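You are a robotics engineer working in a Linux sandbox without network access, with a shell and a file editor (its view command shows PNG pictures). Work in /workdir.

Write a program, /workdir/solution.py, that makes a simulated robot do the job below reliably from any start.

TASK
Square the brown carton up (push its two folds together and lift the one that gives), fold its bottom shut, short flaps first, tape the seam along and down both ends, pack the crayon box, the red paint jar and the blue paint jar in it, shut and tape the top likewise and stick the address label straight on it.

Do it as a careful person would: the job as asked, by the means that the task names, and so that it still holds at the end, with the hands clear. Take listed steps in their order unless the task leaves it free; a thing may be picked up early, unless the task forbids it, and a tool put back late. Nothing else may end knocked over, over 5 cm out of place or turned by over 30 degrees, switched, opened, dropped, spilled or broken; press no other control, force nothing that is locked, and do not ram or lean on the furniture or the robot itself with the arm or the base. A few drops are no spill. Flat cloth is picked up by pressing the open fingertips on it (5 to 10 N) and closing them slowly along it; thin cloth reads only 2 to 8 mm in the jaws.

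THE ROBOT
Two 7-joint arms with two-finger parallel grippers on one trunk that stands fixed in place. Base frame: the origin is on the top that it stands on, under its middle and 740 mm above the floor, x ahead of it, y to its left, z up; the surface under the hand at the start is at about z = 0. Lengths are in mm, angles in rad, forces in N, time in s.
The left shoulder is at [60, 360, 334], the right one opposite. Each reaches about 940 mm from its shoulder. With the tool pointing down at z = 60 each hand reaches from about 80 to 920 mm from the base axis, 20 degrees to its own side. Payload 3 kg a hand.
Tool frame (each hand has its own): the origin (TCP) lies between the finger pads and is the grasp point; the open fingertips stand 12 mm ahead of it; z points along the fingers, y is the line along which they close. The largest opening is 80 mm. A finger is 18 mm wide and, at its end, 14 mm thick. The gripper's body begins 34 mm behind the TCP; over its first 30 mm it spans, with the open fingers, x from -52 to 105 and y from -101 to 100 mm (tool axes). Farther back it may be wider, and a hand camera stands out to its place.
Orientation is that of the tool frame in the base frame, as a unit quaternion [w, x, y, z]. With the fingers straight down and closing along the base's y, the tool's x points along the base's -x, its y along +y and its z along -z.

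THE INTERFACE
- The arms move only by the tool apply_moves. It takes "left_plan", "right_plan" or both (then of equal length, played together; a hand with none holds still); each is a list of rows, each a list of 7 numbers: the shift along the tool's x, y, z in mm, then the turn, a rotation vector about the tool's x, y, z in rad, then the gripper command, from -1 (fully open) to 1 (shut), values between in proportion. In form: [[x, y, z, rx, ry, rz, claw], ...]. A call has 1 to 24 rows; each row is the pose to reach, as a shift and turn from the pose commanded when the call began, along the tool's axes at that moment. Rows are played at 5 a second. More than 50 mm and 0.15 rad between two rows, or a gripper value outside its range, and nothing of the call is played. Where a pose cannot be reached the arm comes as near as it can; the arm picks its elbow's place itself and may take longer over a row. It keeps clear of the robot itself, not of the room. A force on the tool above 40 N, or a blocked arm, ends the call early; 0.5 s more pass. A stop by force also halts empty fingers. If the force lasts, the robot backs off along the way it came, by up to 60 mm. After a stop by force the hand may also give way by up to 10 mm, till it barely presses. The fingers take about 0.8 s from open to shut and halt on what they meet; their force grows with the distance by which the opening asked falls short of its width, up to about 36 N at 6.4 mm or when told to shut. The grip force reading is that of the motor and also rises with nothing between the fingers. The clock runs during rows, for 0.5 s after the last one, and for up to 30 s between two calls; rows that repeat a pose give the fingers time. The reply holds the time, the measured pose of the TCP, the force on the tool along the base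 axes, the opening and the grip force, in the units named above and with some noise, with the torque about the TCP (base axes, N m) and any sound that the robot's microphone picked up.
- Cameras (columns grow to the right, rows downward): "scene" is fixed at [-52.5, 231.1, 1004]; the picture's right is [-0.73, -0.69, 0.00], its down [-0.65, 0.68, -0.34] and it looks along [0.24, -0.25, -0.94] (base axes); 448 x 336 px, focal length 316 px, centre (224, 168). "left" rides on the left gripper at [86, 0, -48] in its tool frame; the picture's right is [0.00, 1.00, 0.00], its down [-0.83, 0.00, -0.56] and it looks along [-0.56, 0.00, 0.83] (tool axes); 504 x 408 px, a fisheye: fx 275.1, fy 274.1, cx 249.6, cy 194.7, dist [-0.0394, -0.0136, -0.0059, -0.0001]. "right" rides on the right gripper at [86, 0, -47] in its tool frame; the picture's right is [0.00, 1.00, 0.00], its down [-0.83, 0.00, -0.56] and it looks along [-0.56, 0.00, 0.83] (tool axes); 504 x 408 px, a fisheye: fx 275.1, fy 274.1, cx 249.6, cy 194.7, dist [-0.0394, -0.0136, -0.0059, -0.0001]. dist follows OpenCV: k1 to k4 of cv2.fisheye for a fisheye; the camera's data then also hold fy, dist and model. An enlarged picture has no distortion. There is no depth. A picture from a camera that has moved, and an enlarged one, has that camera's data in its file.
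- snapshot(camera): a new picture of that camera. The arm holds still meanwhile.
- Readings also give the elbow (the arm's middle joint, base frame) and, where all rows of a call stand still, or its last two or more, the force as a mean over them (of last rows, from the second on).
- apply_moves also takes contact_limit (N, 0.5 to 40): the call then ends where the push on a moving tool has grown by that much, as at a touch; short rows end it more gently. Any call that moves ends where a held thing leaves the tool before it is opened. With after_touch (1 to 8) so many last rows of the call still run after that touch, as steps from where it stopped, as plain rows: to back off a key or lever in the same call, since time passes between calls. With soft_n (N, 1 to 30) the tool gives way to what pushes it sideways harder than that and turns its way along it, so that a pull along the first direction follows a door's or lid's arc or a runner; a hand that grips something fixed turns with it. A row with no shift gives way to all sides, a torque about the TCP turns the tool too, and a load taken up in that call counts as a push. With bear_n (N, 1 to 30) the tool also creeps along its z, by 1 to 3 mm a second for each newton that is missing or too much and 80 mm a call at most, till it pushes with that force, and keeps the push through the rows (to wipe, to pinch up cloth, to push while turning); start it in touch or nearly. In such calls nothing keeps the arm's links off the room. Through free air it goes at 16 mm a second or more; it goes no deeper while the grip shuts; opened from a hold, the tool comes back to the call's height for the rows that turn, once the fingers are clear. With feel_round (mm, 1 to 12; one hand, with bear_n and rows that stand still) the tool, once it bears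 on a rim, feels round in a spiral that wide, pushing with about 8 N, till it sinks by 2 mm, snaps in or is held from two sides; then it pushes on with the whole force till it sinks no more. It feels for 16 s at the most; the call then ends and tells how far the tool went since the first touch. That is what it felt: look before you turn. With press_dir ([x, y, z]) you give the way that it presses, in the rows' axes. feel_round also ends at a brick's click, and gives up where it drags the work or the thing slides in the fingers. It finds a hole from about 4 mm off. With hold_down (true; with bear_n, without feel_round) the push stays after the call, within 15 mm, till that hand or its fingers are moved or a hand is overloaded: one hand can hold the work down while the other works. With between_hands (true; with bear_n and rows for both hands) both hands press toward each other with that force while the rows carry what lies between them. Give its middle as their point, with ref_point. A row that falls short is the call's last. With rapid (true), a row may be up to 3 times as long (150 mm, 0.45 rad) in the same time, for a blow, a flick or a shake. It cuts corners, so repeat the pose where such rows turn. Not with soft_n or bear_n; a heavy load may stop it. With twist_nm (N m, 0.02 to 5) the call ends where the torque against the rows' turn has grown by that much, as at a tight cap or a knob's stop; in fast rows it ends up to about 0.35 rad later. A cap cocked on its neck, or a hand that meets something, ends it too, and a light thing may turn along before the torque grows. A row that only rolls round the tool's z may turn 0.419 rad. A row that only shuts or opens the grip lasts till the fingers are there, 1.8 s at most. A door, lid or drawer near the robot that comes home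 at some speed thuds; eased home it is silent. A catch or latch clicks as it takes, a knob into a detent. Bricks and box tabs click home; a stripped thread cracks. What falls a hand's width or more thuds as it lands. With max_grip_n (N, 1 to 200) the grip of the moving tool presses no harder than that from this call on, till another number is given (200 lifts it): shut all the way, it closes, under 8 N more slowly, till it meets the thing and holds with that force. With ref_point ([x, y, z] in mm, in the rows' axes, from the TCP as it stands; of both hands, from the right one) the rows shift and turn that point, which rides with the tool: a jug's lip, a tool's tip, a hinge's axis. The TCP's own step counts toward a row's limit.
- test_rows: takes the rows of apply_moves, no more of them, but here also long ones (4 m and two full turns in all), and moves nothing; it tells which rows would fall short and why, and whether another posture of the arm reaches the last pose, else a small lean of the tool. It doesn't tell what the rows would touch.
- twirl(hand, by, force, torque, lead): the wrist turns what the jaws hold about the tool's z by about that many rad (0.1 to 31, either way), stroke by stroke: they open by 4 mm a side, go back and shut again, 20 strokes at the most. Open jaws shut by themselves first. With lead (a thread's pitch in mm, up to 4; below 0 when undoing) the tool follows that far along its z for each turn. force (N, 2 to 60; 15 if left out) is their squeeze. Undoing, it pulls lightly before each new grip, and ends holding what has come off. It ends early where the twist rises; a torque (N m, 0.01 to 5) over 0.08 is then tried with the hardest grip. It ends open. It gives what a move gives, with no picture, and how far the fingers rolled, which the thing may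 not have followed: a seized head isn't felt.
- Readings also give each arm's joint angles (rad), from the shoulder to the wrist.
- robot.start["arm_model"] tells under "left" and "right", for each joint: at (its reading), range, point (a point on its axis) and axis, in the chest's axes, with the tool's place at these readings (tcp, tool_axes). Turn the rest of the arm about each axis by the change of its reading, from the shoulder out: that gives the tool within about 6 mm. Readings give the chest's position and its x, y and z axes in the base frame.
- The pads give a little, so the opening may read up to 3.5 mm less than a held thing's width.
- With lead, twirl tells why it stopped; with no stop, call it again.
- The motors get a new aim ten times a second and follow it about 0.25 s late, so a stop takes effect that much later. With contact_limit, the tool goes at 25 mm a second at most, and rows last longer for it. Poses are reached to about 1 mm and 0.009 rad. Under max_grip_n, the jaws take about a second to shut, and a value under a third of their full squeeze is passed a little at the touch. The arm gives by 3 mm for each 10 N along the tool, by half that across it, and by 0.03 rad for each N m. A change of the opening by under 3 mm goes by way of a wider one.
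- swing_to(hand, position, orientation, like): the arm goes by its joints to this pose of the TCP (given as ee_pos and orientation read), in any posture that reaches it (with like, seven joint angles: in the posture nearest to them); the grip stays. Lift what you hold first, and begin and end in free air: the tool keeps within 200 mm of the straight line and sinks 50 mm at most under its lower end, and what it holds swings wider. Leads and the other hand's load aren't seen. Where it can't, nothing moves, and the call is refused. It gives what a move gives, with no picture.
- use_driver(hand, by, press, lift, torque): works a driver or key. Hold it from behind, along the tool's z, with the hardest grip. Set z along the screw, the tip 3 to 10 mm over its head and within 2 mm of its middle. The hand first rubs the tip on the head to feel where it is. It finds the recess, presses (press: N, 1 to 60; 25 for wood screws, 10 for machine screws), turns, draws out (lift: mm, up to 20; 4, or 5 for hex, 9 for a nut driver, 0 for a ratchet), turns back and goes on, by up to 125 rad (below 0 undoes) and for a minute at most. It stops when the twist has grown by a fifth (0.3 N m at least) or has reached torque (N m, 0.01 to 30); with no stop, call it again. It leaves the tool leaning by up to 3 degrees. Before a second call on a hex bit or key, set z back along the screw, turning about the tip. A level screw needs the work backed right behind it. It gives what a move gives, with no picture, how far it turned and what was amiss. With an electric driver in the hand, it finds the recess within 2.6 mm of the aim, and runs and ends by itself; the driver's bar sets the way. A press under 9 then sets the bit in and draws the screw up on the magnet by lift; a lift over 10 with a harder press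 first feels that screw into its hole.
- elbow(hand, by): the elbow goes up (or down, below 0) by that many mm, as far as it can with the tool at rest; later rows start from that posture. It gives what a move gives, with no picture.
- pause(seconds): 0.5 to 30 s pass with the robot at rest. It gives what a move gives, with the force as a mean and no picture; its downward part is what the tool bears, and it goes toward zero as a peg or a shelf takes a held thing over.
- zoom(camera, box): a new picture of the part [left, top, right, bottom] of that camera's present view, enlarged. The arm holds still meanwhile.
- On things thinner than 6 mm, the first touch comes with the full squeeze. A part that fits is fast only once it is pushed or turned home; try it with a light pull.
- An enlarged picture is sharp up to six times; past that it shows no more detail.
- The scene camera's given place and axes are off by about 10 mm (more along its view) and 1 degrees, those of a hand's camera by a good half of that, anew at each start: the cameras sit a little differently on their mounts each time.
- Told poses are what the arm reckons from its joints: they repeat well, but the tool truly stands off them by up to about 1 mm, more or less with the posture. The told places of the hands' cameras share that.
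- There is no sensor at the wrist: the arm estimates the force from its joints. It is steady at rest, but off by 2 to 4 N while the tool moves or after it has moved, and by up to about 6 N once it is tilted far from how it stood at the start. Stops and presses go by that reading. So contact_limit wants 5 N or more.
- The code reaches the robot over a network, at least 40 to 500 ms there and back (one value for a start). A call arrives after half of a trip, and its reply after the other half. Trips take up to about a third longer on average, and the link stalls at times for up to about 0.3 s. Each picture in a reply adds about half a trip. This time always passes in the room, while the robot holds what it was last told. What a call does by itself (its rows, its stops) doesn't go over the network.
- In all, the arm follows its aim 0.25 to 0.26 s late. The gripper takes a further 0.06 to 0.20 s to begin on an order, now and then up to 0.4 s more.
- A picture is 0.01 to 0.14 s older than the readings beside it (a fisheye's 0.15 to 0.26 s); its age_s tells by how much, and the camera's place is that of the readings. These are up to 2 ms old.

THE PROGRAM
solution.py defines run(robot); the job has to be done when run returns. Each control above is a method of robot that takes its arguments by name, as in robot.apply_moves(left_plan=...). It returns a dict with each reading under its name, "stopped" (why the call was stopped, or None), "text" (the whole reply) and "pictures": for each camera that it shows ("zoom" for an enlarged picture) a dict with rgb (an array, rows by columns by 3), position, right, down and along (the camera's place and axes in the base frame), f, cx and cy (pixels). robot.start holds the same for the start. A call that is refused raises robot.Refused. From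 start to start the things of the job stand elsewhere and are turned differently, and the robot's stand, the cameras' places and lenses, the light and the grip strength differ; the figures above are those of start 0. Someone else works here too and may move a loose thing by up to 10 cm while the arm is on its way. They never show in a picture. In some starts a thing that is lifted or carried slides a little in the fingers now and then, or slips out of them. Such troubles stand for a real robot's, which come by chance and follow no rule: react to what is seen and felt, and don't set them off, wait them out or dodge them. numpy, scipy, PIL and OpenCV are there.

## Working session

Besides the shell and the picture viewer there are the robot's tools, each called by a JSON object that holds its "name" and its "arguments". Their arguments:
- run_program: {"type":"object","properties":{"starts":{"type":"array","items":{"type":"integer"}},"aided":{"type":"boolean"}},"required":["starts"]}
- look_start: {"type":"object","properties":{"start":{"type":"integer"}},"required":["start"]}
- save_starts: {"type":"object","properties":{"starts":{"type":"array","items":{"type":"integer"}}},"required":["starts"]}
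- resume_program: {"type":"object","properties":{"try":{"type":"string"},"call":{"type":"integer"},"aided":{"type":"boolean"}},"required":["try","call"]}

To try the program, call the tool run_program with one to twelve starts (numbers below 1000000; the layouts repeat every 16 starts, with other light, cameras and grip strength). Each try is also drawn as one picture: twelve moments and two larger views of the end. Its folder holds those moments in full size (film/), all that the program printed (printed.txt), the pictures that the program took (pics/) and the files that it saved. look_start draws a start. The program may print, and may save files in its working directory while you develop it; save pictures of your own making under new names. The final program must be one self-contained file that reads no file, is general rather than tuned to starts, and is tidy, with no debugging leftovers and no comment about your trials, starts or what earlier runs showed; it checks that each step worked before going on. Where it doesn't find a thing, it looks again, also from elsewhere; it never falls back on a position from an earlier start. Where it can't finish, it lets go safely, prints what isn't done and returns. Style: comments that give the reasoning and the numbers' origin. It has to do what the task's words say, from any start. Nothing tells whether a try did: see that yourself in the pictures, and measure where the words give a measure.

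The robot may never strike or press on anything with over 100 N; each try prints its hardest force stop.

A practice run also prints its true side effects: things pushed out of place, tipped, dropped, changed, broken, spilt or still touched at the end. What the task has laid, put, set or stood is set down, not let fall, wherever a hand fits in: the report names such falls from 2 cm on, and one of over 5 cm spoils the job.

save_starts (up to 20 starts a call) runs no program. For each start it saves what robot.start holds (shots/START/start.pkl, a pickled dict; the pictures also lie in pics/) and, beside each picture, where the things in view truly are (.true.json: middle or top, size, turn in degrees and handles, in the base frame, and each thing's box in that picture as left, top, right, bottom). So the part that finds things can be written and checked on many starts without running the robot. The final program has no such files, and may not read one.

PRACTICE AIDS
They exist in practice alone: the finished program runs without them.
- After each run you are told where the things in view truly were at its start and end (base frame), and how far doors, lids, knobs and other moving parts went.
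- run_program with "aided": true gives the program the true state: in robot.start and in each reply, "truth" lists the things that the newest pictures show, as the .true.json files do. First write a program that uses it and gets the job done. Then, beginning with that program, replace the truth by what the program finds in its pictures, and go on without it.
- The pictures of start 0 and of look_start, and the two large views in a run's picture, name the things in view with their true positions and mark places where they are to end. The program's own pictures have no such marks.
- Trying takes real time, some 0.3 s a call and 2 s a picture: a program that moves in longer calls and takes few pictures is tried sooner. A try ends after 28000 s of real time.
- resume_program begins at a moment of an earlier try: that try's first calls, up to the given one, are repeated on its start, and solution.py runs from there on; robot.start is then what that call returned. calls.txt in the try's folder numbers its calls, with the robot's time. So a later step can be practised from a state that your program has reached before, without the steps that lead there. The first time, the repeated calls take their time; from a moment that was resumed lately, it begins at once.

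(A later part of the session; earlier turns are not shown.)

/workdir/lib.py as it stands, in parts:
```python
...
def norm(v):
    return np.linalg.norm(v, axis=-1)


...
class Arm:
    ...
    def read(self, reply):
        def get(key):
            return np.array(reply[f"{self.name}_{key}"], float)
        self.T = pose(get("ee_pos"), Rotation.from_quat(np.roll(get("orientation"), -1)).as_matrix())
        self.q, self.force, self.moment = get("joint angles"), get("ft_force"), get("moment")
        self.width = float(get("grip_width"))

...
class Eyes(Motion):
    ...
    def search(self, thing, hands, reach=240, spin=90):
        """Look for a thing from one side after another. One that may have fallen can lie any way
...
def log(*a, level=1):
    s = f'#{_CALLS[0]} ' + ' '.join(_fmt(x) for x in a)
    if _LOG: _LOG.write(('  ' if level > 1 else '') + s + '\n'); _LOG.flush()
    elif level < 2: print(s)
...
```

{"name": "run_program", "arguments": {"starts": [4,7,13,14,15], "aided": true}}

```text
start 4: the program ran to its end; ended at 979 s after 240 calls; force stops 6, the hardest at 52 N; side effects: parcel board was pushed out of place; picture: runs/074_start4/film.png
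truly, at the start (base frame, mm): crayon box middle [325.0, 256.0, 17.0], turned 179.0 degrees; brown carton inside top [68.0, -165.0, 74.0], turned -90.0 degrees; paint jar middle [364.0, 166.0, 26.0], turned 176.0 degrees; paint jar middle [274.0, 172.0, 26.0], turned 176.0 degrees; address label middle [22.0, 165.0, 75.0], turned -90.0 degrees; carton leaflet middle [510.0, -165.0, 133.0], turned -90.0 degrees; goods board middle [322.0, 214.0, 3.0], turned 176.0 degrees; purple painting shirt middle [370.0, 541.0, 6.0], its own corners (two of the hem, then the upper outer ends) [[203.0, 310.0, 8.0], [536.0, 310.0, 3.0], [622.0, 655.0, 3.0], [118.0, 655.0, 8.0]], the middle of its top edge [370.0, 744.0, 6.0], 100% lying open; orange painting shirt middle [330.0, 541.0, 2.0], its own corners (two of the hem, then the upper outer ends) [[163.0, 310.0, 2.0], [497.0, 310.0, 2.0], [582.0, 656.0, 2.0], [78.0, 656.0, 3.0]], the middle of its top edge [330.0, 744.0, 2.0], 100% lying open; brown carton left top flap middle [190.0, -135.0, 8.0], turned to 0.0 degrees (shut 90.0, open 0.0); brown carton front top flap middle [194.0, -165.0, 2.0], turned to 0.0 degrees (shut 90.0, open 0.0)
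truly, at the end (base frame, mm): brown carton middle [275.0, -132.0, 119.0], turned -15.0 degrees; crayon box middle [313.0, 304.0, 17.0], turned 177.0 degrees; brown carton inside top [294.0, -63.0, 161.0], turned -15.0 degrees; paint jar middle [345.0, 223.0, 26.0], turned 171.0 degrees; paint jar middle [260.0, 219.0, 26.0], turned 173.0 degrees; address label middle [22.0, 165.0, 75.0], turned -90.0 degrees; purple painting shirt middle [370.0, 543.0, 7.0], its own corners (two of the hem, then the upper outer ends) [[209.0, 327.0, 15.0], [528.0, 310.0, 2.0], [622.0, 655.0, 3.0], [118.0, 655.0, 8.0]], the middle of its top edge [370.0, 744.0, 6.0], 100% lying open; orange painting shirt middle [330.0, 544.0, 3.0], its own corners (two of the hem, then the upper outer ends) [[180.0, 315.0, 2.0], [484.0, 312.0, 2.0], [582.0, 656.0, 2.0], [78.0, 656.0, 3.0]], the middle of its top edge [330.0, 744.0, 2.0], 100% lying open; brown carton front bottom flap middle [275.0, -132.0, 203.0], turned to -0.6 degrees (shut 90.0, open 0.0); red tape gun middle [170.0, -515.0, 29.0], turned 10.0 degrees; brown carton right bottom flap middle [404.0, -93.0, 199.0], turned to 0.6 degrees (shut 90.0, open 0.0)
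truly, parts that move: brown carton left top flap turns from 90 (shut) to 0 (open) degrees: 0 at the start, 0 to 1.3 on the way, 1.3 at the end; brown carton front top flap turns from 90 (shut) to 0 (open) degrees: 0 at the start, -14.5 to 5.1 on the way, -7 at the end; brown carton back top flap turns from 90 (shut) to 0 (open) degrees: 0 at the start, -16.4 to 1 on the way, -6.9 at the end; brown carton back wall turns from 90 (shut) to 0 (open) degrees: 178 at the start, 45 to 178 on the way, 100.5 at the end; brown carton left wall turns from 90 (shut) to 0 (open) degrees: 2 at the start, 2 to 135 on the way, 79.5 at the end; brown carton back bottom flap turns from 90 (shut) to 0 (open) degrees: 0 at the start, -1.4 to 2.1 on the way, -0.2 at the end; brown carton front bottom flap turns from 90 (shut) to 0 (open) degrees: 0 at the start, -10.4 to 0.1 on the way, -0.6 at the end; brown carton left bottom flap turns from 90 (shut) to 0 (open) degrees: 0 at the start, 0 to 0.3 on the way, 0.3 at the end
Trying again, as the carton slipped out of the hands.
Trying again, as the right arm met something on its way.
Trying again, as the right arm met something on its way.
Trying again, as the carton was not found.
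Trying again, as the hands found no way to their work.
Could not stand it bottom up: the hands found no way to their work.

start 7: the program ran to its end; ended at 623 s after 271 calls; force stops 0; side effects: none; picture: runs/074_start7/film.png
truly, at the start (base frame, mm): crayon box middle [348.0, 145.0, 17.0], turned 21.0 degrees; brown carton inside top [81.0, -87.0, 74.0], turned -88.0 degrees; paint jar middle [278.0, 213.0, 26.0], turned 18.0 degrees; paint jar middle [364.0, 241.0, 26.0], turned 18.0 degrees; address label middle [27.0, 177.0, 75.0], turned -113.0 degrees; carton leaflet middle [492.0, -173.0, 133.0], turned -92.0 degrees; purple painting shirt middle [370.0, 541.0, 6.0], its own corners (two of the hem, then the upper outer ends) [[203.0, 310.0, 8.0], [536.0, 310.0, 3.0], [622.0, 655.0, 3.0], [118.0, 655.0, 8.0]], the middle of its top edge [370.0, 744.0, 6.0], 100% lying open; orange painting shirt middle [330.0, 541.0, 2.0], its own corners (two of the hem, then the upper outer ends) [[163.0, 310.0, 2.0], [497.0, 310.0, 2.0], [582.0, 656.0, 2.0], [78.0, 656.0, 3.0]], the middle of its top edge [330.0, 744.0, 2.0], 100% lying open; goods board middle [335.0, 184.0, 3.0], turned 18.0 degrees
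truly, at the end (base frame, mm): brown carton middle [388.0, -157.0, 119.0], turned -78.0 degrees; crayon box middle [348.0, 145.0, 17.0], turned 21.0 degrees; brown carton inside top [458.0, -142.0, 161.0], turned -78.0 degrees; paint jar middle [278.0, 213.0, 26.0], turned 18.0 degrees; paint jar middle [364.0, 241.0, 26.0], turned 18.0 degrees; address label middle [27.0, 177.0, 75.0], turned -113.0 degrees; brown carton right bottom flap middle [472.0, -208.0, 164.0], turned to 89.1 degrees (shut 90.0, open 0.0); brown carton right wall middle [479.0, -243.0, 119.0], turned to 89.6 degrees (shut 90.0, open 0.0); brown carton front bottom flap middle [415.0, -151.0, 189.0], turned to 51.7 degrees (shut 90.0, open 0.0); red tape gun middle [377.0, -609.0, 30.0], turned -11.0 degrees; purple painting shirt middle [370.0, 541.0, 6.0], its own corners (two of the hem, then the upper outer ends) [[203.0, 310.0, 8.0], [536.0, 310.0, 3.0], [622.0, 655.0, 3.0], [118.0, 655.0, 8.0]], the middle of its top edge [370.0, 744.0, 6.0], 100% lying open; orange painting shirt middle [330.0, 541.0, 2.0], its own corners (two of the hem, then the upper outer ends) [[163.0, 310.0, 2.0], [497.0, 310.0, 2.0], [582.0, 656.0, 2.0], [78.0, 656.0, 3.0]], the middle of its top edge [330.0, 744.0, 2.0], 100% lying open; brown carton back bottom flap middle [501.0, -134.0, 189.0], turned to 52.3 degrees (shut 90.0, open 0.0); brown carton right top flap middle [478.0, -242.0, 39.0], turned to 0.8 degrees (shut 90.0, open 0.0)
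truly, parts that move: brown carton back top flap turns from 90 (shut) to 0 (open) degrees: 0 at the start, 0 to 1.3 on the way, 1.3 at the end; brown carton front top flap turns from 90 (shut) to 0 (open) degrees: 0 at the start, 0 to 1 on the way, 0.6 at the end; brown carton left top flap turns from 90 (shut) to 0 (open) degrees: 0 at the start, 0 to 0.5 on the way, 0.3 at the end; brown carton back wall turns from 90 (shut) to 0 (open) degrees: 178 at the start, 45 to 178 on the way, 90.4 at the end; brown carton back bottom flap turns from 90 (shut) to 0 (open) degrees: 0 at the start, 0 to 89.9 on the way, 52.3 at the end; brown carton left wall turns from 90 (shut) to 0 (open) degrees: 2 at the start, 2 to 135 on the way, 89.6 at the end; brown carton right top flap turns from 90 (shut) to 0 (open) degrees: -0 at the start, -0 to 0.8 on the way, 0.8 at the end; brown carton left bottom flap turns from 90 (shut) to 0 (open) degrees: 0 at the start, 0 to 148.8 on the way, 87.2 at the end
Trying again, as the carton slipped out of the hands.
Trying again, as the tape gun slipped out of the fingers.
Trying again, as a move was stopped (stopped in row 12 (right hand): the force on the tool changed by as much as was asked; the commanded pose now lies on the row's line, as far along as the tool got).
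Trying again, as the jaws missed the tape gun.
Trying again, as the right hand found no way to [ 441. -437.   -5.].
Trying again, as the tape gun slipped out of the fingers.
Could not tape the bottom: the tape gun does not sit right in the jaws.

start 13: the program ran to its end; ended at 664 s after 293 calls; force stops 0; side effects: none; picture: runs/074_start13/film.png
truly, at the start (base frame, mm): crayon box middle [308.0, 177.0, 17.0], turned -179.0 degrees; brown carton inside top [85.0, -130.0, 74.0], turned -95.0 degrees; paint jar middle [350.0, 89.0, 26.0], turned 178.0 degrees; paint jar middle [260.0, 92.0, 26.0], turned 178.0 degrees; address label middle [41.0, 169.0, 75.0], turned -84.0 degrees; carton leaflet middle [499.0, -191.0, 133.0], turned -95.0 degrees; goods board middle [306.0, 135.0, 3.0], turned 178.0 degrees; brown carton back top flap middle [199.0, -280.0, 11.0], turned to 0.0 degrees (shut 90.0, open 0.0); brown carton front top flap middle [211.0, -141.0, 2.0], turned to 0.0 degrees (shut 90.0, open 0.0); brown carton left top flap middle [209.0, -110.0, 8.0], turned to 0.0 degrees (shut 90.0, open 0.0)
truly, at the end (base frame, mm): brown carton middle [512.0, -203.0, 50.0], turned -71.0 degrees; crayon box middle [308.0, 177.0, 17.0], turned -179.0 degrees; brown carton inside top [444.0, -226.0, 8.0], turned -71.0 degrees; paint jar middle [350.0, 89.0, 26.0], turned 178.0 degrees; paint jar middle [260.0, 92.0, 26.0], turned 178.0 degrees; address label middle [41.0, 169.0, 75.0], turned -84.0 degrees; brown carton right top flap middle [488.0, -354.0, 102.0], turned to -77.7 degrees (shut 90.0, open 0.0); brown carton back top flap middle [349.0, -257.0, 120.0], turned to -52.7 degrees (shut 90.0, open 0.0);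 brown carton right wall middle [477.0, -321.0, 50.0], turned to 90.8 degrees (shut 90.0, open 0.0); red tape gun middle [252.0, -552.0, 29.0], turned 10.0 degrees; purple painting shirt middle [370.0, 541.0, 6.0], its own corners (two of the hem, then the upper outer ends) [[203.0, 310.0, 8.0], [536.0, 310.0, 3.0], [621.0, 655.0, 3.0], [118.0, 655.0, 8.0]], the middle of its top edge [370.0, 744.0, 6.0], 100% lying open; orange painting shirt middle [330.0, 541.0, 2.0], its own corners (two of the hem, then the upper outer ends) [[163.0, 310.0, 2.0], [497.0, 310.0, 2.0], [582.0, 656.0, 2.0], [77.0, 656.0, 3.0]], the middle of its top edge [330.0, 744.0, 2.0], 100% lying open; brown carton back wall middle [375.0, -248.0, 50.0], turned to 89.2 degrees (shut 90.0, open 0.0); brown carton front top flap middle [539.0, -193.0, 120.0], turned to -52.7 degrees (shut 90.0, open 0.0); brown carton right bottom flap middle [466.0, -287.0, 6.0], turned to 89.9 degrees (shut 90.0, open 0.0)
truly, parts that move: brown carton back top flap turns from 90 (shut) to 0 (open) degrees: 0 at the start, -100.4 to 1.6 on the way, -52.7 at the end; brown carton front top flap turns from 90 (shut) to 0 (open) degrees: 0 at the start, -100.7 to 1 on the way, -52.7 at the end; brown carton left top flap turns from 90 (shut) to 0 (open) degrees: 0 at the start, -146.9 to 1 on the way, -79.2 at the end; brown carton back wall turns from 90 (shut) to 0 (open) degrees: 178 at the start, 45 to 178 on the way, 89.2 at the end; brown carton left wall turns from 90 (shut) to 0 (open) degrees: 2 at the start, 2 to 135 on the way, 90.8 at the end; brown carton back bottom flap turns from 90 (shut) to 0 (open) degrees: 0 at the start, 0 to 90.4 on the way, 90 at the end; brown carton front bottom flap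 turns from 90 (shut) to 0 (open) degrees: 0 at the start, 0 to 90.4 on the way, 90.2 at the end; brown carton left bottom flap turns from 90 (shut) to 0 (open) degrees: 0 at the start, 0 to 150.1 on the way, 89.9 at the end
Trying again, as the carton slipped out of the hands.
Trying again, as the carton slipped out of the hands.

start 14: the program ran to its end; ended at 673 s after 325 calls; force stops 0; side effects: none; picture: runs/074_start14/film.png
truly, at the start (base frame, mm): crayon box middle [337.0, 247.0, 17.0], turned -176.0 degrees; brown carton inside top [68.0, -165.0, 74.0], turned -90.0 degrees; paint jar middle [384.0, 161.0, 26.0], turned -179.0 degrees; paint jar middle [294.0, 159.0, 26.0], turned -179.0 degrees; address label middle [22.0, 165.0, 75.0], turned -90.0 degrees; carton leaflet middle [510.0, -165.0, 133.0], turned -90.0 degrees; goods board middle [338.0, 205.0, 3.0], turned -179.0 degrees; purple painting shirt middle [370.0, 541.0, 6.0], its own corners (two of the hem, then the upper outer ends) [[203.0, 310.0, 8.0], [536.0, 310.0, 3.0], [622.0, 655.0, 3.0], [118.0, 655.0, 8.0]], the middle of its top edge [370.0, 744.0, 6.0], 100% lying open; orange painting shirt middle [330.0, 541.0, 2.0], its own corners (two of the hem, then the upper outer ends) [[163.0, 310.0, 2.0], [497.0, 310.0, 2.0], [582.0, 656.0, 2.0], [78.0, 656.0, 3.0]], the middle of its top edge [330.0, 744.0, 2.0], 100% lying open
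truly, at the end (base frame, mm): brown carton middle [514.0, -209.0, 50.0], turned -71.0 degrees; crayon box middle [337.0, 247.0, 17.0], turned -176.0 degrees; brown carton inside top [446.0, -232.0, 8.0], turned -71.0 degrees; paint jar middle [384.0, 161.0, 26.0], turned -179.0 degrees; paint jar middle [294.0, 159.0, 26.0], turned -179.0 degrees; address label middle [22.0, 165.0, 75.0], turned -90.0 degrees; brown carton right top flap middle [490.0, -360.0, 102.0], turned to -77.5 degrees (shut 90.0, open 0.0); brown carton back top flap middle [350.0, -262.0, 120.0], turned to -52.3 degrees (shut 90.0, open 0.0); brown carton right wall middle [479.0, -327.0, 50.0], turned to 91.1 degrees (shut 90.0, open 0.0); red tape gun middle [253.0, -552.0, 29.0], turned 10.0 degrees; purple painting shirt middle [370.0, 541.0, 6.0], its own corners (two of the hem, then the upper outer ends) [[203.0, 310.0, 8.0], [536.0, 310.0, 3.0], [622.0, 655.0, 3.0], [118.0, 655.0, 8.0]], the middle of its top edge [370.0, 744.0, 6.0], 100% lying open; orange painting shirt middle [330.0, 541.0, 2.0], its own corners (two of the hem, then the upper outer ends) [[163.0, 310.0, 2.0], [497.0, 310.0, 2.0], [582.0, 656.0, 2.0], [78.0, 656.0, 3.0]], the middle of its top edge [330.0, 744.0, 2.0], 100% lying open; brown carton back wall middle [377.0, -253.0, 50.0], turned to 88.9 degrees (shut 90.0, open 0.0); brown carton front top flap middle [540.0, -200.0, 120.0], turned to -51.8 degrees (shut 90.0, open 0.0); brown carton right bottom flap middle [468.0, -293.0, 6.0], turned to 89.9 degrees (shut 90.0, open 0.0)
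truly, parts that move: brown carton front top flap turns from 90 (shut) to 0 (open) degrees: 0 at the start, -99.7 to 1.1 on the way, -51.8 at the end; brown carton back top flap turns from 90 (shut) to 0 (open) degrees: 0 at the start, -100.8 to 1.4 on the way, -52.3 at the end; brown carton left top flap turns from 90 (shut) to 0 (open) degrees: 0 at the start, -145.3 to 27.9 on the way, -77.3 at the end; brown carton back wall turns from 90 (shut) to 0 (open) degrees: 178 at the start, 45 to 178 on the way, 88.9 at the end; brown carton left wall turns from 90 (shut) to 0 (open) degrees: 2 at the start, 2 to 135 on the way, 91.1 at the end; brown carton back bottom flap turns from 90 (shut) to 0 (open) degrees: 0 at the start, 0 to 90.4 on the way, 90 at the end; brown carton front bottom flap turns from 90 (shut) to 0 (open) degrees: 0 at the start, 0 to 90.4 on the way, 90.2 at the end; brown carton left bottom flap turns from 90 (shut) to 0 (open) degrees: 0 at the start, 0 to 151 on the way, 89.9 at the end
Trying again, as the carton slipped out of the hands.
Trying again, as the carton slipped out of the hands.
Trying again, as the carton slipped out of the hands.

start 15: the program ran to its end; ended at 1931 s after 400 calls; force stops 1, the hardest at 47 N; side effects: none; picture: runs/074_start15/film.png
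truly, at the start (base frame, mm): crayon box middle [265.0, 70.0, 17.0], turned 95.0 degrees; paint jar middle [180.0, 21.0, 26.0], turned 92.0 degrees; paint jar middle [176.0, 111.0, 26.0], turned 92.0 degrees; address label middle [22.0, 165.0, 75.0], turned -90.0 degrees; carton leaflet middle [510.0, -165.0, 133.0], turned -90.0 degrees; red tape gun middle [170.0, -515.0, 29.0], turned 10.0 degrees; goods board middle [223.0, 68.0, 3.0], turned 92.0 degrees; brown carton right top flap middle [191.0, -335.0, 4.0], turned to -0.0 degrees (shut 90.0, open 0.0); brown carton back top flap middle [194.0, -305.0, 11.0], turned to 0.0 degrees (shut 90.0, open 0.0)
truly, at the end (base frame, mm): brown carton middle [300.0, -211.0, 2.0], turned -85.0 degrees; crayon box middle [265.0, 70.0, 17.0], turned 95.0 degrees; paint jar middle [180.0, 21.0, 26.0], turned 92.0 degrees; paint jar middle [176.0, 111.0, 26.0], turned 92.0 degrees; address label middle [22.0, 165.0, 75.0], turned -90.0 degrees; brown carton back top flap middle [385.0, -219.0, 145.0], turned to 0.2 degrees (shut 90.0, open 0.0); brown carton right top flap middle [389.0, -313.0, 73.0], turned to 0.7 degrees (shut 90.0, open 0.0); brown carton back wall middle [301.0, -226.0, 145.0], turned to 96.2 degrees (shut 90.0, open 0.0); brown carton right wall middle [309.0, -320.0, 73.0], turned to 83.8 degrees (shut 90.0, open 0.0); brown carton right bottom flap middle [230.0, -327.0, 73.0], turned to -0.2 degrees (shut 90.0, open 0.0); brown carton back bottom flap middle [218.0, -233.0, 145.0], turned to 0.2 degrees (shut 90.0, open 0.0); purple painting shirt middle [370.0, 541.0, 6.0], its own corners (two of the hem, then the upper outer ends) [[203.0, 310.0, 8.0], [536.0, 310.0, 3.0], [621.0, 655.0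, 3.0], [118.0, 655.0, 8.0]], the middle of its top edge [370.0, 744.0, 6.0], 100% lying open; orange painting shirt middle [330.0, 541.0, 2.0], its own corners (two of the hem, then the upper outer ends) [[163.0, 310.0, 2.0], [497.0, 310.0, 2.0], [582.0, 656.0, 2.0], [77.0, 656.0, 3.0]], the middle of its top edge [330.0, 744.0, 2.0], 100% lying open; red tape gun middle [170.0, -515.0, 29.0], turned 10.0 degrees
truly, parts that move: brown carton right top flap turns from 90 (shut) to 0 (open) degrees: -0 at the start, -0 to 0.7 on the way, 0.7 at the end; brown carton back top flap turns from 90 (shut) to 0 (open) degrees: 0 at the start, 0 to 0.2 on the way, 0.2 at the end; brown carton front top flap turns from 90 (shut) to 0 (open) degrees: 0 at the start, 0 to 0.8 on the way, 0.8 at the end; brown carton left top flap turns from 90 (shut) to 0 (open) degrees: 0 at the start, 0 to 0.5 on the way, 0.4 at the end; brown carton back wall turns from 90 (shut) to 0 (open) degrees: 178 at the start, 45 to 178 on the way, 96.2 at the end; brown carton left wall turns from 90 (shut) to 0 (open) degrees: 2 at the start, 2 to 135 on the way, 83.8 at the end; brown carton back bottom flap turns from 90 (shut) to 0 (open) degrees: 0 at the start, 0 to 0.2 on the way, 0.2 at the end; brown carton front bottom flap turns from 90 (shut) to 0 (open) degrees: 0 at the start, 0 to 1.2 on the way, 1.2 at the end
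Trying again, as the left arm met something on its way.
Trying again, as the carton was not found.
Trying again, as the left hand found no way to [400. 480. 400.].
Trying again, as the left hand found no way to [400. 480. 400.].
Trying again, as the left hand found no way to [400. 480. 400.].
Could not stand it bottom up: the carton was not found.
```

```bash
cd /workdir && python3 lg.py 074_start15 | awk '/STEP 3/{f=1} f' | cut -c1-220 | head -40
```

```text
(no output)
```

```bash
cd /workdir && python3 lg.py 074_start4 | awk '/STEP 3/{f=1} f' | cut -c1-200 | head -50
```

```text
(no output)
```

```bash
cd /workdir && python3 lg.py 074_start7 | awk '/STEP 5/{f=1} f' | grep -v "sup 0.[0-3]" | cut -c1-170 | head -70
```

```text
(no output)
```

```bash
cd /workdir && cat lg.py; awk '/STEP 3/{f=1} f' runs/074_start15/log.txt | cut -c1-200 | head -40
```

```text
import sys,re,glob
# lg.py RUNPREFIX [level]: compact log; level 0 = only oddities
lv=int(sys.argv[2]) if len(sys.argv)>2 else 0
lo,hi=(int(sys.argv[3]),int(sys.argv[4])) if len(sys.argv)>4 else (0,9999)
for d in sorted(glob.glob(f'runs/{sys.argv[1]}' + ('' if 'start' in sys.argv[1] else '*'))):
    print('==',d); prev=None; step=''; n=0
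    for l in open(d+'/log.txt').read().splitlines():
        if l.startswith('  ') and lv<2: continue
        m=re.match(r'\s*#(\d+) (.*)',l)
        if m: n=int(m[1])
        if not lo<=n<=hi or 'head pan' in l or 'hardest press' in l or 'TEXT taken' in l: continue
        b=m[2] if m else l
        if b.startswith('STEP'):
            step=b.split()[1]
            if not lv: continue
        if not lv:
            if b.startswith('spot'):
                sup=float(re.search(r'sup (\S+)',b)[1]); e=re.search(r'ERR \[(\S+) (\S+)\] (\S+)',b); mv=float(re.search(r'moved (\S+)',b)[1])
                if sup>0.68 and (mv<12 or step in '0 1 18'.split()) and (not e or abs(float(e[1]))+abs(float(e[2]))<4.5 and (abs(float(e[3]))<2.5 or 'jar' in b)): continue
            elif re.match(r'calibrated|take|table|edges|span|squeeze|holding|press|rolled|held|tape (left|right|-?1)|hub 0.[789]|lie|walls|overfold|sound .True True True|TEXT heard: (rip|snap)|STATE|fold.*None|item at',b) and not 'thud' in b: continue
            elif b.startswith('rows') and b.endswith('touch') : continue
            elif b.startswith('swing') and b.endswith('None') and float(b.split()[-2])<0.35: continue
            elif b.startswith('place') and b.endswith(' 6'): continue
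            elif b.startswith('choices') and re.search(r'\((\d+) ',b): continue
        b=re.sub(r' (\w+ [BT]=-?0\b|\w+ wall=(89|90|91))','',b); b=b.replace(' tilt 0','').replace('stopped in ','')
        if b!=prev: print(f'{n} s{step}',b[:230 if 'CRASH' not in b else 600])
        prev=b
#74 STEP 3 stand it bottom up clock 204.3 cpu 39
  #74 choices left 89 (38 joint@(1, 4)/24)
  #74 choices right 174 (8 room0@(23, 16)/24)
#74 place [457.0 -146.0] 108.5 6
  #75 rows left t 207.1 [484.4 -12.4 46.3] err [-0.49 -0.52 -0.98] 0.00 F [-1.20 -0.20 1.00] w 60.0 q [0.23 0.59 0.48 2.25 0.60 0.15 -1.59] None
  #76 rows right t 208.3 [467.4 -410.2 174.9] err [0.05 0.34 0.14] 0.01 F [0.70 -4.00 0.80] w 59.7 q [-0.10 -0.12 -0.05 2.67 0.22 0.61 1.29] None
  #76 choices left 87 (38 joint@(1, 4)/24)
  #76 choices right 180 (8 room0@(23, 16)/24)
  #77 swing right [497.3 -445.6 63.2] q [-0.72 0.33 0.43 2.57 -0.50 0.27 -0.12] off 0.03 None
  #78 swing right [570.4 -389.3 130.9] q [-1.41 0.77 0.98 2.47 -1.25 -0.07 -1.51] off 0.03 None
  #79 swing right [456.6 -339.2 98.8] q [-1.96 1.44 0.92 2.76 -1.00 0.15 -1.99] off 0.01 None
  #80 swing right [467.6 -361.0 92.2] q [-2.04 1.57 0.86 2.73 -0.96 0.09 -2.31] off 0.02 None
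  #81 swing left [485.9 1.90 82.6] q [0.61 0.43 0.12 2.27 0.95 0.27 -1.88] off 0.04 None
  #82 swing left [480.9 -24.5 164.5] q [1.02 0.26 -0.27 2.29 1.33 0.39 -2.19] off 0.05 None
  #83 swing left [462.1 -18.5 88.6] q [1.36 0.48 -0.57 2.27 1.90 0.46 -2.66] off 0.04 None
  #84 swing left [482.9 -34.0 98.5] q [1.78 0.73 -0.96 2.26 2.48 0.58 -3.10] off 0.01 None
  #85 TEXT taken
  #86 TEXT taken
#86 walls 83
#86 spot carton 16 sup 0.91 [475.4 -196.8] 88.7 moved 3.13 ERR [-0.67 -1.14] -1.71 z 2.00 tilt 0
  #87 rows left t 234.3 [476.6 -71.7 98.1] err [0.59 0.03 0.29] 0.01 F [-0.70 1.50 1.60] w 60.0 q [1.79 0.76 -0.92 2.17 2.53 0.53 -3.05] None
  #87 rows right t 234.3 [470.1 -327.7 93.3] err [-0.37 -0.35 0.45] 0.00 F [-0.80 -7.60 -3.40] w 59.7 q [-1.86 1.49 0.84 2.74 -0.99 -0.07 -2.24] None
#87 squeeze 1 0 4.60
  #88 rows left t 235.8 [476.9 -80.3 98.3] err [1.19 4.93 0.49] 0.01 F [-2.30 8.80 -0.80] w 60.0 q [1.79 0.78 -0.91 2.15 2.52 0.50 -3.03] None
  #88 rows right t 235.8 [471.0 -317.9 93.2] err [0.23 -4.05 0.35] 0.01 F [-3.10 -16.8 -0.80] w 59.7 q [-1.79 1.45 0.83 2.75 -0.99 -0.16 -2.22] None
#88 squeeze 2 0 12.8
  #89 rows left t 237.5 [477.7 -80.2 176.2] err [1.99 5.03 -0.13] 0.01 F [-1.60 10.7 1.50] w 60.3 q [1.85 0.57 -0.98 2.18 2.32 0.37 -2.96] None
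  #89 rows right t 237.5 [470.7 -317.5 170.1] err [-0.07 -3.65 -1.28] 0.01 F [-2.10 -17.4 -4.40] w 59.7 q [-1.86 1.31 1.03 2.86 -0.95 -0.14 -2.06] None
#89 squeeze 3 0 14.1
  #90 rows left t 240.1 [464.1 -51.1 160.9] err [0.43 4.66 -0.80] 0.01 F [-4.70 9.30 -0.80] w 60.0 q [1.51 0.39 -0.81 2.27 1.69 0.76 -2.03] None
  #90 rows right t 240.1 [497.7 -285.6 177.2] err [1.24 -3.66 0.81] 0.00 F [2.70 -15.8 1.10] w 59.7 q [-1.66 1.02 1.44 2.60 -0.49 0.59 -1.56] None
#90 squeeze 6 0 13.0
#90 INJECT 6
  #92 rows left t 244.2 [438.3 -16.4 154.1] err [0.46 0.59 -0.09] 0.00 F [-4.10 -0.90 -3.40] w 60.0 q [1.24 0.46 -0.77 2.27 1.57 1.36 -1.47] None
  #92 rows right t 244.2 [517.7 -260.9 154.1] err [-0.31 0.33 0.14] 0.01 F [4.30 -2.50 -0.10] w 59.7 q [-1.10 1.03 1.20 2.01 -0.21 1.39 -1.30] None
#92 squeeze 9 0 2.07
  #93 rows left t 245.2 [439.2 -19.5 154.2] err [0.43 0.34 0.02] 0.00 F [-1.60 -1.00 -3.30] w 60.0 q [1.24 0.46 -0.76 2.26 1.57 1.35 -1.47] None
  #93 rows right t 245.2 [516.9 -258.3 154.1] err [-0.18 0.08 0.14] 0.00 F [3.90 -3.20 -1.10] w 59.7 q [-1.10 1.03 1.20 2.01 -0.21 1.38 -1.30] None
#93 squeeze 9 3 1.90
  #94 rows left t 246.3 [422.4 31.1 153.7] err [0.16 0.58 -0.53] 0.00 F [-2.50 -3.20 -3.00] w 60.0 q [1.24 0.39 -0.83 2.38 1.50 1.37 -1.54] None
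```

```bash
cd /workdir && python3 lg.py 074_start15 1 94 135 | grep -v walls | cut -c1-170 | head -30; python3 lg.py 074_start4 1 80 135 | grep -v walls| cut -c1-170 | head -40;  grep -h -e INJECT -e "fallen carton" runs/074_start{7,13,14}/log.txt
```

```text
== runs/074_start15
94 s squeeze 9 -50 0.24
96 s fallen carton (0.22 0.45)
98 s spot carton 16 sup 0.21 [468.1 -146.8] 113.4 moved 12.6 ERR [13.3 149.6] -15.4 z 2.00
98 s spot carton 130 sup 0.42 [365.6 -180.7] 98.2 moved 119.9 ERR [-7.39 41.5] -0.22 z 2.00
103 s spot carton 240 sup 0.25 [495.6 -356.8] 88.1 moved 218.7 ERR [157.2 175.2] 9.86 z 2.00
104 s swing left [521.8 135.6 372.3] q [0.67 -0.05 -0.18 2.00 -0.08 1.33 0.06] off 0.16 None
113 s spot carton 240 sup 0.11 [406.3 -191.0] 95.0 moved 88.6 ERR [7.24 89.0] 0.03 z 2.00
120 s spot carton 240 sup 0.12 [406.1 -1.50] -174.3 moved 154.9
126 s spot carton 240 sup 0.36 [400.6 60.0] -176.4 moved 213.2
132 s spot carton 240 sup 0.14 [372.3 -62.3] 111.5 moved 130.3 ERR [-99.9 98.9] -16.5 z 2.00
== runs/074_start4
87 s spot carton 16 sup 0.91 [475.7 -192.8] 87.2 moved 0.71 ERR [0.90 -1.75] -0.23 z 2.00
88 s squeeze 1 0 0.81
89 s squeeze 2 0 8.76
90 s squeeze 3 0 8.37
91 s squeeze 6 0 8.63
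92 s INJECT 7
94 s squeeze 9 0 -0.34
95 s squeeze 9 3 0.37
96 s squeeze 9 -50 -1.04
98 s fallen carton (0.79 0.18)
100 s spot carton 16 sup 0.15 [498.3 -151.8] 99.9 moved 24.2 ERR [14.2 -57.0] 1.13 z 119.0 tilt 90
100 s spot carton 130 sup 0.76 [604.5 -141.5] 98.3 moved 127.0 ERR [20.9 50.0] 2.72 z 119.0 tilt 90
100 s FAILED the carton slipped out of the hands bring_to_taping > carry
102 s place [457.0 -146.0] 110.0 1.13
102 s place [449.0 -146.0] 110.0 5.36
102 s place [452.0 -164.0] 110.0 5.36
102 s place [469.0 -161.0] 110.0 -10.9
102 s place [479.0 -171.0] 110.0 -20.9
109 s spot carton 16 sup 0.11 [587.2 -148.0] 95.8 moved 18.4 ERR [23.5 33.0] 5.20 z 119.0 tilt 90
109 s spot carton 130 sup 0.71 [511.8 -161.2] 99.7 moved 94.8 ERR [26.0 -45.3] 1.26 z 119.0 tilt 90
109 s choices right 169 (2 table@(3, 38)/24)
114 s spot carton 16 sup 0.51 [499.2 -155.5] 104.0 moved 13.8 ERR [7.86 -49.1] 1.01 z 119.0 tilt 90
114 s spot carton 130 sup 0.51 [498.5 -155.5] 103.4 moved 14.4 ERR [8.17 -49.8] 1.57 z 119.0 tilt 90
121 s spot carton 240 sup 0.57 [524.2 -132.0] 130.8 moved 31.8 ERR [10.9 37.1] 0.19 z 119.0 tilt 90
128 s swing right [332.5 -5.60 198.4] q [-1.02 0.55 1.73 2.73 0.13 0.29 -2.77] off 0.43 stopped (right hand): the force on the tool passed its limit at 52 N (the readings
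128 s no look right [399.2 -96.2 366.7]
129 s swing right [306.8 -10.5 191.8] q [-1.03 0.58 1.74 2.75 0.10 0.36 -2.67] off 0.16 stopped (right hand): the force on the tool passed its limit at 43 N (the readings
129 s FAILED the right arm met something on its way bring_to_taping > carry > approach > find > search > park > travel > go_to > <genexpr> > swing
130 s place [457.0 -146.0] 110.0 1.13
130 s place [449.0 -146.0] 110.0 2.32
130 s place [452.0 -164.0] 110.0 2.32
130 s place [469.0 -161.0] 110.0 -10.9
130 s place [479.0 -171.0] 110.0 -20.9
130 s choices right 166 (2 table@(1, 38)/24)
#101 INJECT 8
#107 fallen carton (0.37 0.88)
#89 INJECT 3
#95 fallen carton (0.71 0.30)
#240 INJECT 6
#246 fallen carton (0.50 0.92)
#91 INJECT 8
#97 fallen carton (0.43 0.88)
#239 INJECT 2
#245 fallen carton (0.94 0.53)
#271 INJECT 6
#277 fallen carton (0.28 0.96)
```

```bash
cd /workdir && python3 lg.py 074_start7 1 150 280 | grep -v "sup 0.[0-3]" | cut -c1-160 | head -70
```

```text
== runs/074_start7
156 s spot tape gun 16 sup 0.88 [152.4 -543.9] 19.9 moved 1.20 ERR [0.58 -0.29] 0.09 z 29.0
159 s take tape gun 22.0
160 s hub 0.97 [-2.00 -3.50 2.50]
161 s held tape gun [0.72 -1.34 28.6] 20.0 1 w 22.0
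173 s swing left [442.8 -92.0 316.7] q [0.64 0.04 0.21 2.13 0.15 0.73 -0.52] off 0.21 None
174 s spot carton 16 sup 0.90 [457.2 -145.0] 101.2 moved 1.35 ERR [1.42 -0.54] 0.77 z 119.0 tilt 90
176 s spot carton 16 sup 0.80 [457.2 -145.2] 101.2 moved 0.25 ERR [1.67 -0.59] 0.77 z 119.0 tilt 90
178 s holding [-0.50 0.30 7.40]
179 s rows right t 421.9 [514.9 -451.7 269.2] err [-0.21 0.24 -0.12] 0.00 F [1.50 -0.30 -1.60] w 0.00 q [1.16 -1.03 -1.81 2.43 -2.31 -0.26 1.62] row 3 (right ha
180 s lost? 0.00
181 s FAILED the tape gun slipped out of the fingers tape > lay_tape > move > faulty > move_both > follow > check_hold
191 s spot tape gun 240 sup 0.90 [471.6 -506.1] 68.3 moved 37.8 ERR [-2.22 0.27] 0.66 z 49.0 tilt 90
191 s spot tape gun 240 sup 0.92 [417.6 -487.5] 70.6 moved 94.0 ERR [-0.38 0.57] -1.62 z 49.0 tilt 90
195 s put right tape gun 4 True
197 s spot tape gun 16 sup 0.72 [418.6 -484.6] 68.6 moved 3.16 ERR [-2.44 0.82] 0.43 z 49.0 tilt 90
198 s rows right t 477.5 [467.2 -444.6 141.5] err [10.3 21.8 40.9] 0.00 F [0.30 0.40 1.50] w 80.0 q [-0.16 0.07 0.10 2.54 -0.70 0.84 -0.70] row 12 (right hand):
198 s FAILED a move was stopped (row 12 (right hand): touch tape > lay_tape > take_gun > fetch > put_right > move > faulty > move_both
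201 s put right tape gun 4 True
203 s spot tape gun 16 sup 0.65 [419.7 -481.7] 68.4 moved 3.03 ERR [-5.35 1.18] 0.61 z 49.0 tilt 90
203 s spot tape gun 130 sup 0.65 [419.7 -481.7] 68.4 moved 3.03 ERR [-5.34 1.18] 0.61 z 49.0 tilt 90
205 s take tape gun 3.80
206 s FAILED the jaws missed the tape gun tape > lay_tape > take_gun > fetch > put_right > take
210 s put right tape gun 4 True
218 s spot tape gun 240 sup 0.94 [413.6 -575.6] 66.9 moved 32.4 ERR [-1.53 0.55] 1.15 z 49.0 tilt 90
218 s choices right 152 (-121 table@(0, 16)/4)
218 s FAILED the right hand found no way to [ 441. -437.   -5.] tape > lay_tape > take_gun > fetch > put_right > reach_for > approach > travel
221 s put right tape gun 3 True
223 s spot tape gun 16 sup 0.93 [415.8 -578.2] 67.2 moved 3.33 ERR [0.03 1.18] 0.77 z 49.0 tilt 90
225 s take tape gun 34.2
226 s choices right 50 (6 self@(0, 5)/3)
230 s refused right [-2.19 0.63 1.58 2.89 2.73 0.23 0.38] it found no way there; nothing moved
230 s choices right 50 (6 self@(0, 5)/3)
230 s refused right [-2.19 0.62 1.59 2.89 2.72 0.23 0.39] it found no way there; nothing moved
230 s choices right 50 (6 self@(0, 5)/3)
230 s refused right [-2.24 0.50 1.74 2.93 2.58 0.30 0.68] it found no way there; nothing moved
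230 s choices right 48 (6 self@(0, 5)/3)
230 s refused right [-2.19 0.67 1.54 2.88 2.79 0.21 0.26] it found no way there; nothing moved
230 s choices right 50 (6 self@(0, 5)/3)
235 s refused right [0.88 -0.46 -1.35 2.94 2.54 0.33 0.76] it found no way there; nothing moved
235 s choices right 50 (6 self@(0, 5)/3)
238 s TEXT heard: thud
238 s swing right [409.9 -470.7 212.9] q [-0.68 -0.10 0.61 2.51 2.66 -0.43 0.78] off 0.08 stopped (right hand): the held thing left the tool
239 s lost? 0.00
240 s FAILED the tape gun slipped out of the fingers tape > lay_tape > take_gun > fetch > put_right > set_down > travel > go_to > <genexpr> > swing > check_hold
241 s TEXT right hand out of reach, approached as far as the arm can: row 5 (row 5: joint 5, 6 at its end (1 is at the shoulder); short by 14.0 mm and 0.0 rad)
249 s spot tape gun 240 sup 0.98 [376.5 -609.3] -10.4 moved 96.0 ERR [-0.20 -1.79] -0.56 z 30.0 tilt 3
252 s swing right [353.7 -717.1 164.9] q [-0.41 0.01 -0.46 2.62 1.12 0.36 1.44] off 0.56 None
254 s spot tape gun 16 sup 0.81 [374.7 -609.4] -11.5 moved 1.80 ERR [1.57 -1.31] 0.54 z 30.0 tilt 3
257 s take tape gun 22.0
258 s hub 0.97 [-0.50 -4.50 5.25]
259 s held tape gun [0.82 -1.17 29.9] -11.0 2 w 22.0
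260 s FAILED the tape gun does not sit right in the jaws tape > lay_tape > take_gun
264 s UNDONE 5
266 s DONE
```

```bash
cd /workdir && cat sp.py | head -30; ls runs/074_start7/spot19* runs/074_start7/spot2[012]*; python3 - <<'EOF'
import glob,re,numpy as np
v=[]
for f in sorted(glob.glob('runs/0[5-7]*/log.txt')):
    L=open(f).read().splitlines()
    for i,l in enumerate(L):
        if re.search(r'take tape gun 2[12]',l):
            for m in L[i+1:i+5]:
                k=re.search(r'hub (\S+) \[(.*)\]',m)
                if k and int(f[5:8])>=59: v.append((round(float(np.linalg.norm(np.array(k[2].split(),float))),1),k[2],f[5:17])); break
v.sort(); print(len(v), [x[0] for x in v[::8]]); print(v[-12:])
EOF
```

```text
import sys,pickle
from ft import *
def show(files,cols=4,s=0.7):
    ims=[]
    for f in files:
        thing,views,others,reach,spin,T,t=get(f); thing.T=fit(thing,views,others,reach,spin)[0]
        for v in views[:4]:
            im=draw(v,[thing],s,others); cv2.putText(im,f.split('/',1)[1][4:-4],(4,14),0,.45,(0,255,255)); ims.append(im)
    sheet(ims,cols)
if __name__=='__main__': show(sys.argv[3:],int(sys.argv[1]),float(sys.argv[2]))
runs/074_start7/spot191_tap240.pkl
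runs/074_start7/spot197_tap16.pkl
runs/074_start7/spot203_tap130.pkl
runs/074_start7/spot203_tap16.pkl
runs/074_start7/spot212_tap130.pkl
runs/074_start7/spot212_tap16.pkl
runs/074_start7/spot218_tap240.pkl
runs/074_start7/spot223_tap16.pkl
74 [0.2, 1.0, 1.5, 1.8, 2.4, 2.7, 2.9, 3.5, 4.1, 6.9]
[(3.9, '-2.00 -2.25 2.50', '062_start133'), (4.1, '-1.50 -3.25 2.00', '066_start6/l'), (4.1, '-2.00 -2.00 3.00', '066_start9/l'), (4.6, '-1.00 -2.75 3.50', '062_start131'), (4.6, '-1.75 -2.75 3.25', '062_start131'), (4.6, '-2.25 -4.00 -0.25', '062_start141'), (4.7, '-2.00 -3.50 2.50', '074_start7/l'), (4.9, '-1.75 -2.25 4.00', '066_start9/l'), (5.0, '-1.75 -2.75 3.75', '066_start9/l'), (5.0, '0.25 -3.75 3.25', '066_start7/l'), (6.9, '-0.50 -4.50 5.25', '074_start7/l'), (9.0, '-6.00 0.00 6.75', '059_start118')]
```

```bash
cd /workdir && cat ft.py | head -40; python3 sp.py 4 0.75 runs/074_start7/spot191_tap240.pkl runs/074_start7/spot197_tap16.pkl runs/074_start7/spot223_tap16.pkl; ls -t v | head -2
```

```text
import sys,pickle,os
os.environ['OMP_NUM_THREADS']='1'
from vw import *
from multiprocessing import Pool
NEW={'carton':lambda t:Carton(**t.shape),'leaflet':lambda t:leaflet(),'tape gun':lambda t:tape_gun(),'label':lambda t:label(),'goods board':lambda t:goods_board(),'crayon box':lambda t:crayon_box(),'red paint jar':lambda t:jar(t.name,RED),'blue paint jar':lambda t:jar(t.name,BLUE)}
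MOUNT=pose((86,0,-47.5),axes(vec(-.56,0,.83),x=Y))
def get(f):
    thing,views,others,reach,spin,T,t=pickle.load(open(f,'rb')); n=NEW[thing.name](thing); n.T=thing.T
    for v in views:
        if not isinstance(v.robot[-1],Block): v.robot.append(Block((-22,-101,-96),(22,101,-29),v.told@inv(MOUNT)))
    return n,views,others,reach,spin,T,t
def one(f):
    cv2.setNumThreads(1)
    thing,views,others,reach,spin,T0,t=get(f); t0=time.time()
    T,s=fit(thing,views,others,reach,spin); dt=time.time()-t0
    e=''
    if t:
        flat=thing.name=='carton' and thing.shape['walls']<10
        e=at(inv(T),t.get('mid',t['centre']))+X*70*flat
        if thing.name=='carton' and not flat and 'mid' not in t:
            e[0]-=70*np.cos(thing.shape['walls']*DEG)
            if abs(e[1])>40: e[1]-=(2+70*np.sin(thing.shape['walls']*DEG))*np.sign(e[1])
        e=f"{e[0]:.0f},{e[1]:.0f},{wrap(t['yaw']-yaw_of(T)/DEG,90):.1f}"
    rng=np.random.default_rng(0); false=(0,0,0); wide=[]
    for k in range(N):
        thing.T=moved(T,level(rng.uniform(0,6.3))*rng.uniform(30,100))@flat_pose(0,0,rng.uniform(-.3,.3))
        F,sf=fit(thing,views,others,16,6*DEG*bool(spin)); false=max(false,(round(sf,2),round(gap(F,T)[0]),round(gap(F,T)[1]/DEG))) if gap(F,T)[0]>5 or gap(F,T)[1]>.05 else false
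        if k<NW:
            F,sf=fit(thing,views,others,130,45*DEG*bool(spin))
            if gap(F,T)[0]>5: wide.append(f'{gap(F,T)[0]:.0f}@{sf:.2f}')
    return f"{f.split('/')[1][9:]}/{f.split('/')[2][4:-4]} {s:.2f} e{e} f{false[0]:.2f}/{false[1]}/{false[2]} {' '.join(wide)}"
if __name__=='__main__':
    N,NW=int(sys.argv[1]),int(sys.argv[2])
    fs=sorted(sys.argv[3:],key=lambda f:(f.split('/')[1],int(f.split('spot')[1].split('_')[0])))
    print(' | '.join(Pool(2).map(one,fs,1)))
m.png
mock11.txt
```

View /workdir/v/m.png

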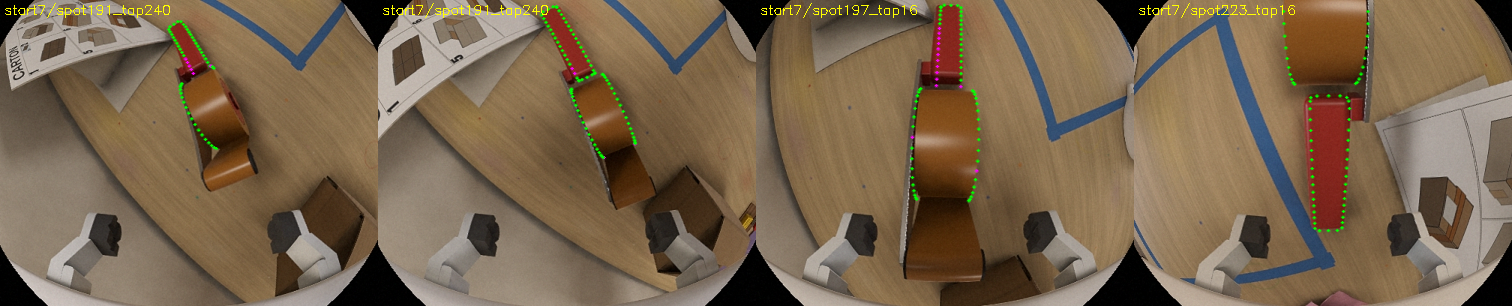

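```bash
cd /workdir && grep -e "#191 spot" -e "#218 spot" -e "#249 spot" runs/074_start7/log.txt | cut -c1-120; sed -n '/^class Outline/,/^def fit/p' src/d_view.py
```

```text
#191 spot tape gun 240 sup 0.20 [451.8 -496.7] 57.3 moved 64.4 ERR [-4.23 4.16] 11.7 z 49.0 tilt 90
#191 spot tape gun 240 sup 0.25 [478.1 -492.3] 68.9 moved 25.2 ERR [16.8 37.8] 0.13 z 49.0 tilt 90
#191 spot tape gun 240 sup 0.34 [464.1 -488.9] 69.4 moved 37.0 ERR [-14.9 -13.8] -0.39 z 49.0 tilt 90
#191 spot tape gun 240 sup 0.90 [471.6 -506.1] 68.3 moved 37.8 ERR [-2.22 0.27] 0.66 z 49.0 tilt 90
#191 spot tape gun 240 sup 0.92 [417.6 -487.5] 70.6 moved 94.0 ERR [-0.38 0.57] -1.62 z 49.0 tilt 90
#218 spot tape gun 240 sup 0.37 [392.6 -565.8] 55.8 moved 59.6 ERR [-2.73 3.75] 12.2 z 49.0 tilt 90
#218 spot tape gun 240 sup 0.14 [421.9 -559.5] 67.9 moved 23.4 ERR [15.5 39.2] 0.07 z 49.0 tilt 90
#218 spot tape gun 240 sup 0.08 [359.1 -615.6] 87.9 moved 95.3 ERR [50.7 27.0] -19.9 z 49.0 tilt 90
#218 spot tape gun 240 sup 0.94 [413.6 -575.6] 66.9 moved 32.4 ERR [-1.53 0.55] 1.15 z 49.0 tilt 90
#249 spot tape gun 240 sup 0.98 [376.5 -609.3] -10.4 moved 96.0 ERR [-0.20 -1.79] -0.56 z 30.0 tilt 3
class Outline:
    """Where a thing stands out from what lies behind it in a view: points, and the way out at each."""

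    def __init__(self, thing, view, others):
        eye = view.T[:3, 3]
        points, ways, owners = thing.edges(2 + thing.size() / 40)
        across, distance = np.cross(ways, unit(points - eye)), norm(points - eye)
        tints = np.ones((len(thing.marked), 1, 1)) * thing.tints
        alike = (tints[:, None] == tints[owners]).all((2, 3))

        def depth(p):
            """How far behind each point a shape of its own tint is seen, when looking at p."""
            entries = [thing.entry(eye, unit(p - eye), [shape]) for shape in thing.marked]
            return np.where(alike, entries, np.inf).min(0) - distance

        out = unit(across)
        depths = np.array([depth(points + s * out) for s in (-0.3, 0.3, -5, 5)])
        inner, outer, well_in, well_out = depths < 40
        out[outer] *= -1
        keep = (inner != outer) & ~np.where(outer, well_in, well_out) & (depths[:2].min(0) > -8)
        for p in (points - 2 * out, points + 2 * out):
            keep &= view.sees(p, others)
        for shape, same in itertools.zip_longest(thing.marked + thing.plain, alike, fillvalue=False):
            keep &= same | (thing.entry(eye, unit(points - eye), [shape]) > distance - 3)
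        self.view, self.image = view, view.logarithms()
        self.tints = tints[owners[keep]].astype(np.float32)
        self.points, self.out = points[keep], out[keep]
        self.weight = norm(across[keep])        # an edge seen from its end counts for little
        self.pixel_size = distance[keep, None] / view.f[0]

    def contrast(self, moves, depth):
        """For each rigid move (n,4,4) of the thing and each point: by how much one of its tints is
        stronger `depth` mm inside the outline than outside it."""
        side = self.out * np.maximum(depth, 1.5 * self.pixel_size)
        inside, outside = (p @ moves[:, :3, :3].transpose(0, 2, 1) + moves[:, None, :3, 3]
                           for p in (self.points - side, self.points + side))
        values = [cv2.remap(self.image, self.view.pixel(p).astype(np.float32), None, cv2.INTER_LINEAR,
                            borderValue=[np.nan] * 4) for p in (inside, outside)]
        return (self.tints @ np.nan_to_num(values[0] - values[1]).transpose(1, 2, 0)).max(1).T


def fit(thing, views, others, reach, spin, plane=np.eye(3)):
```

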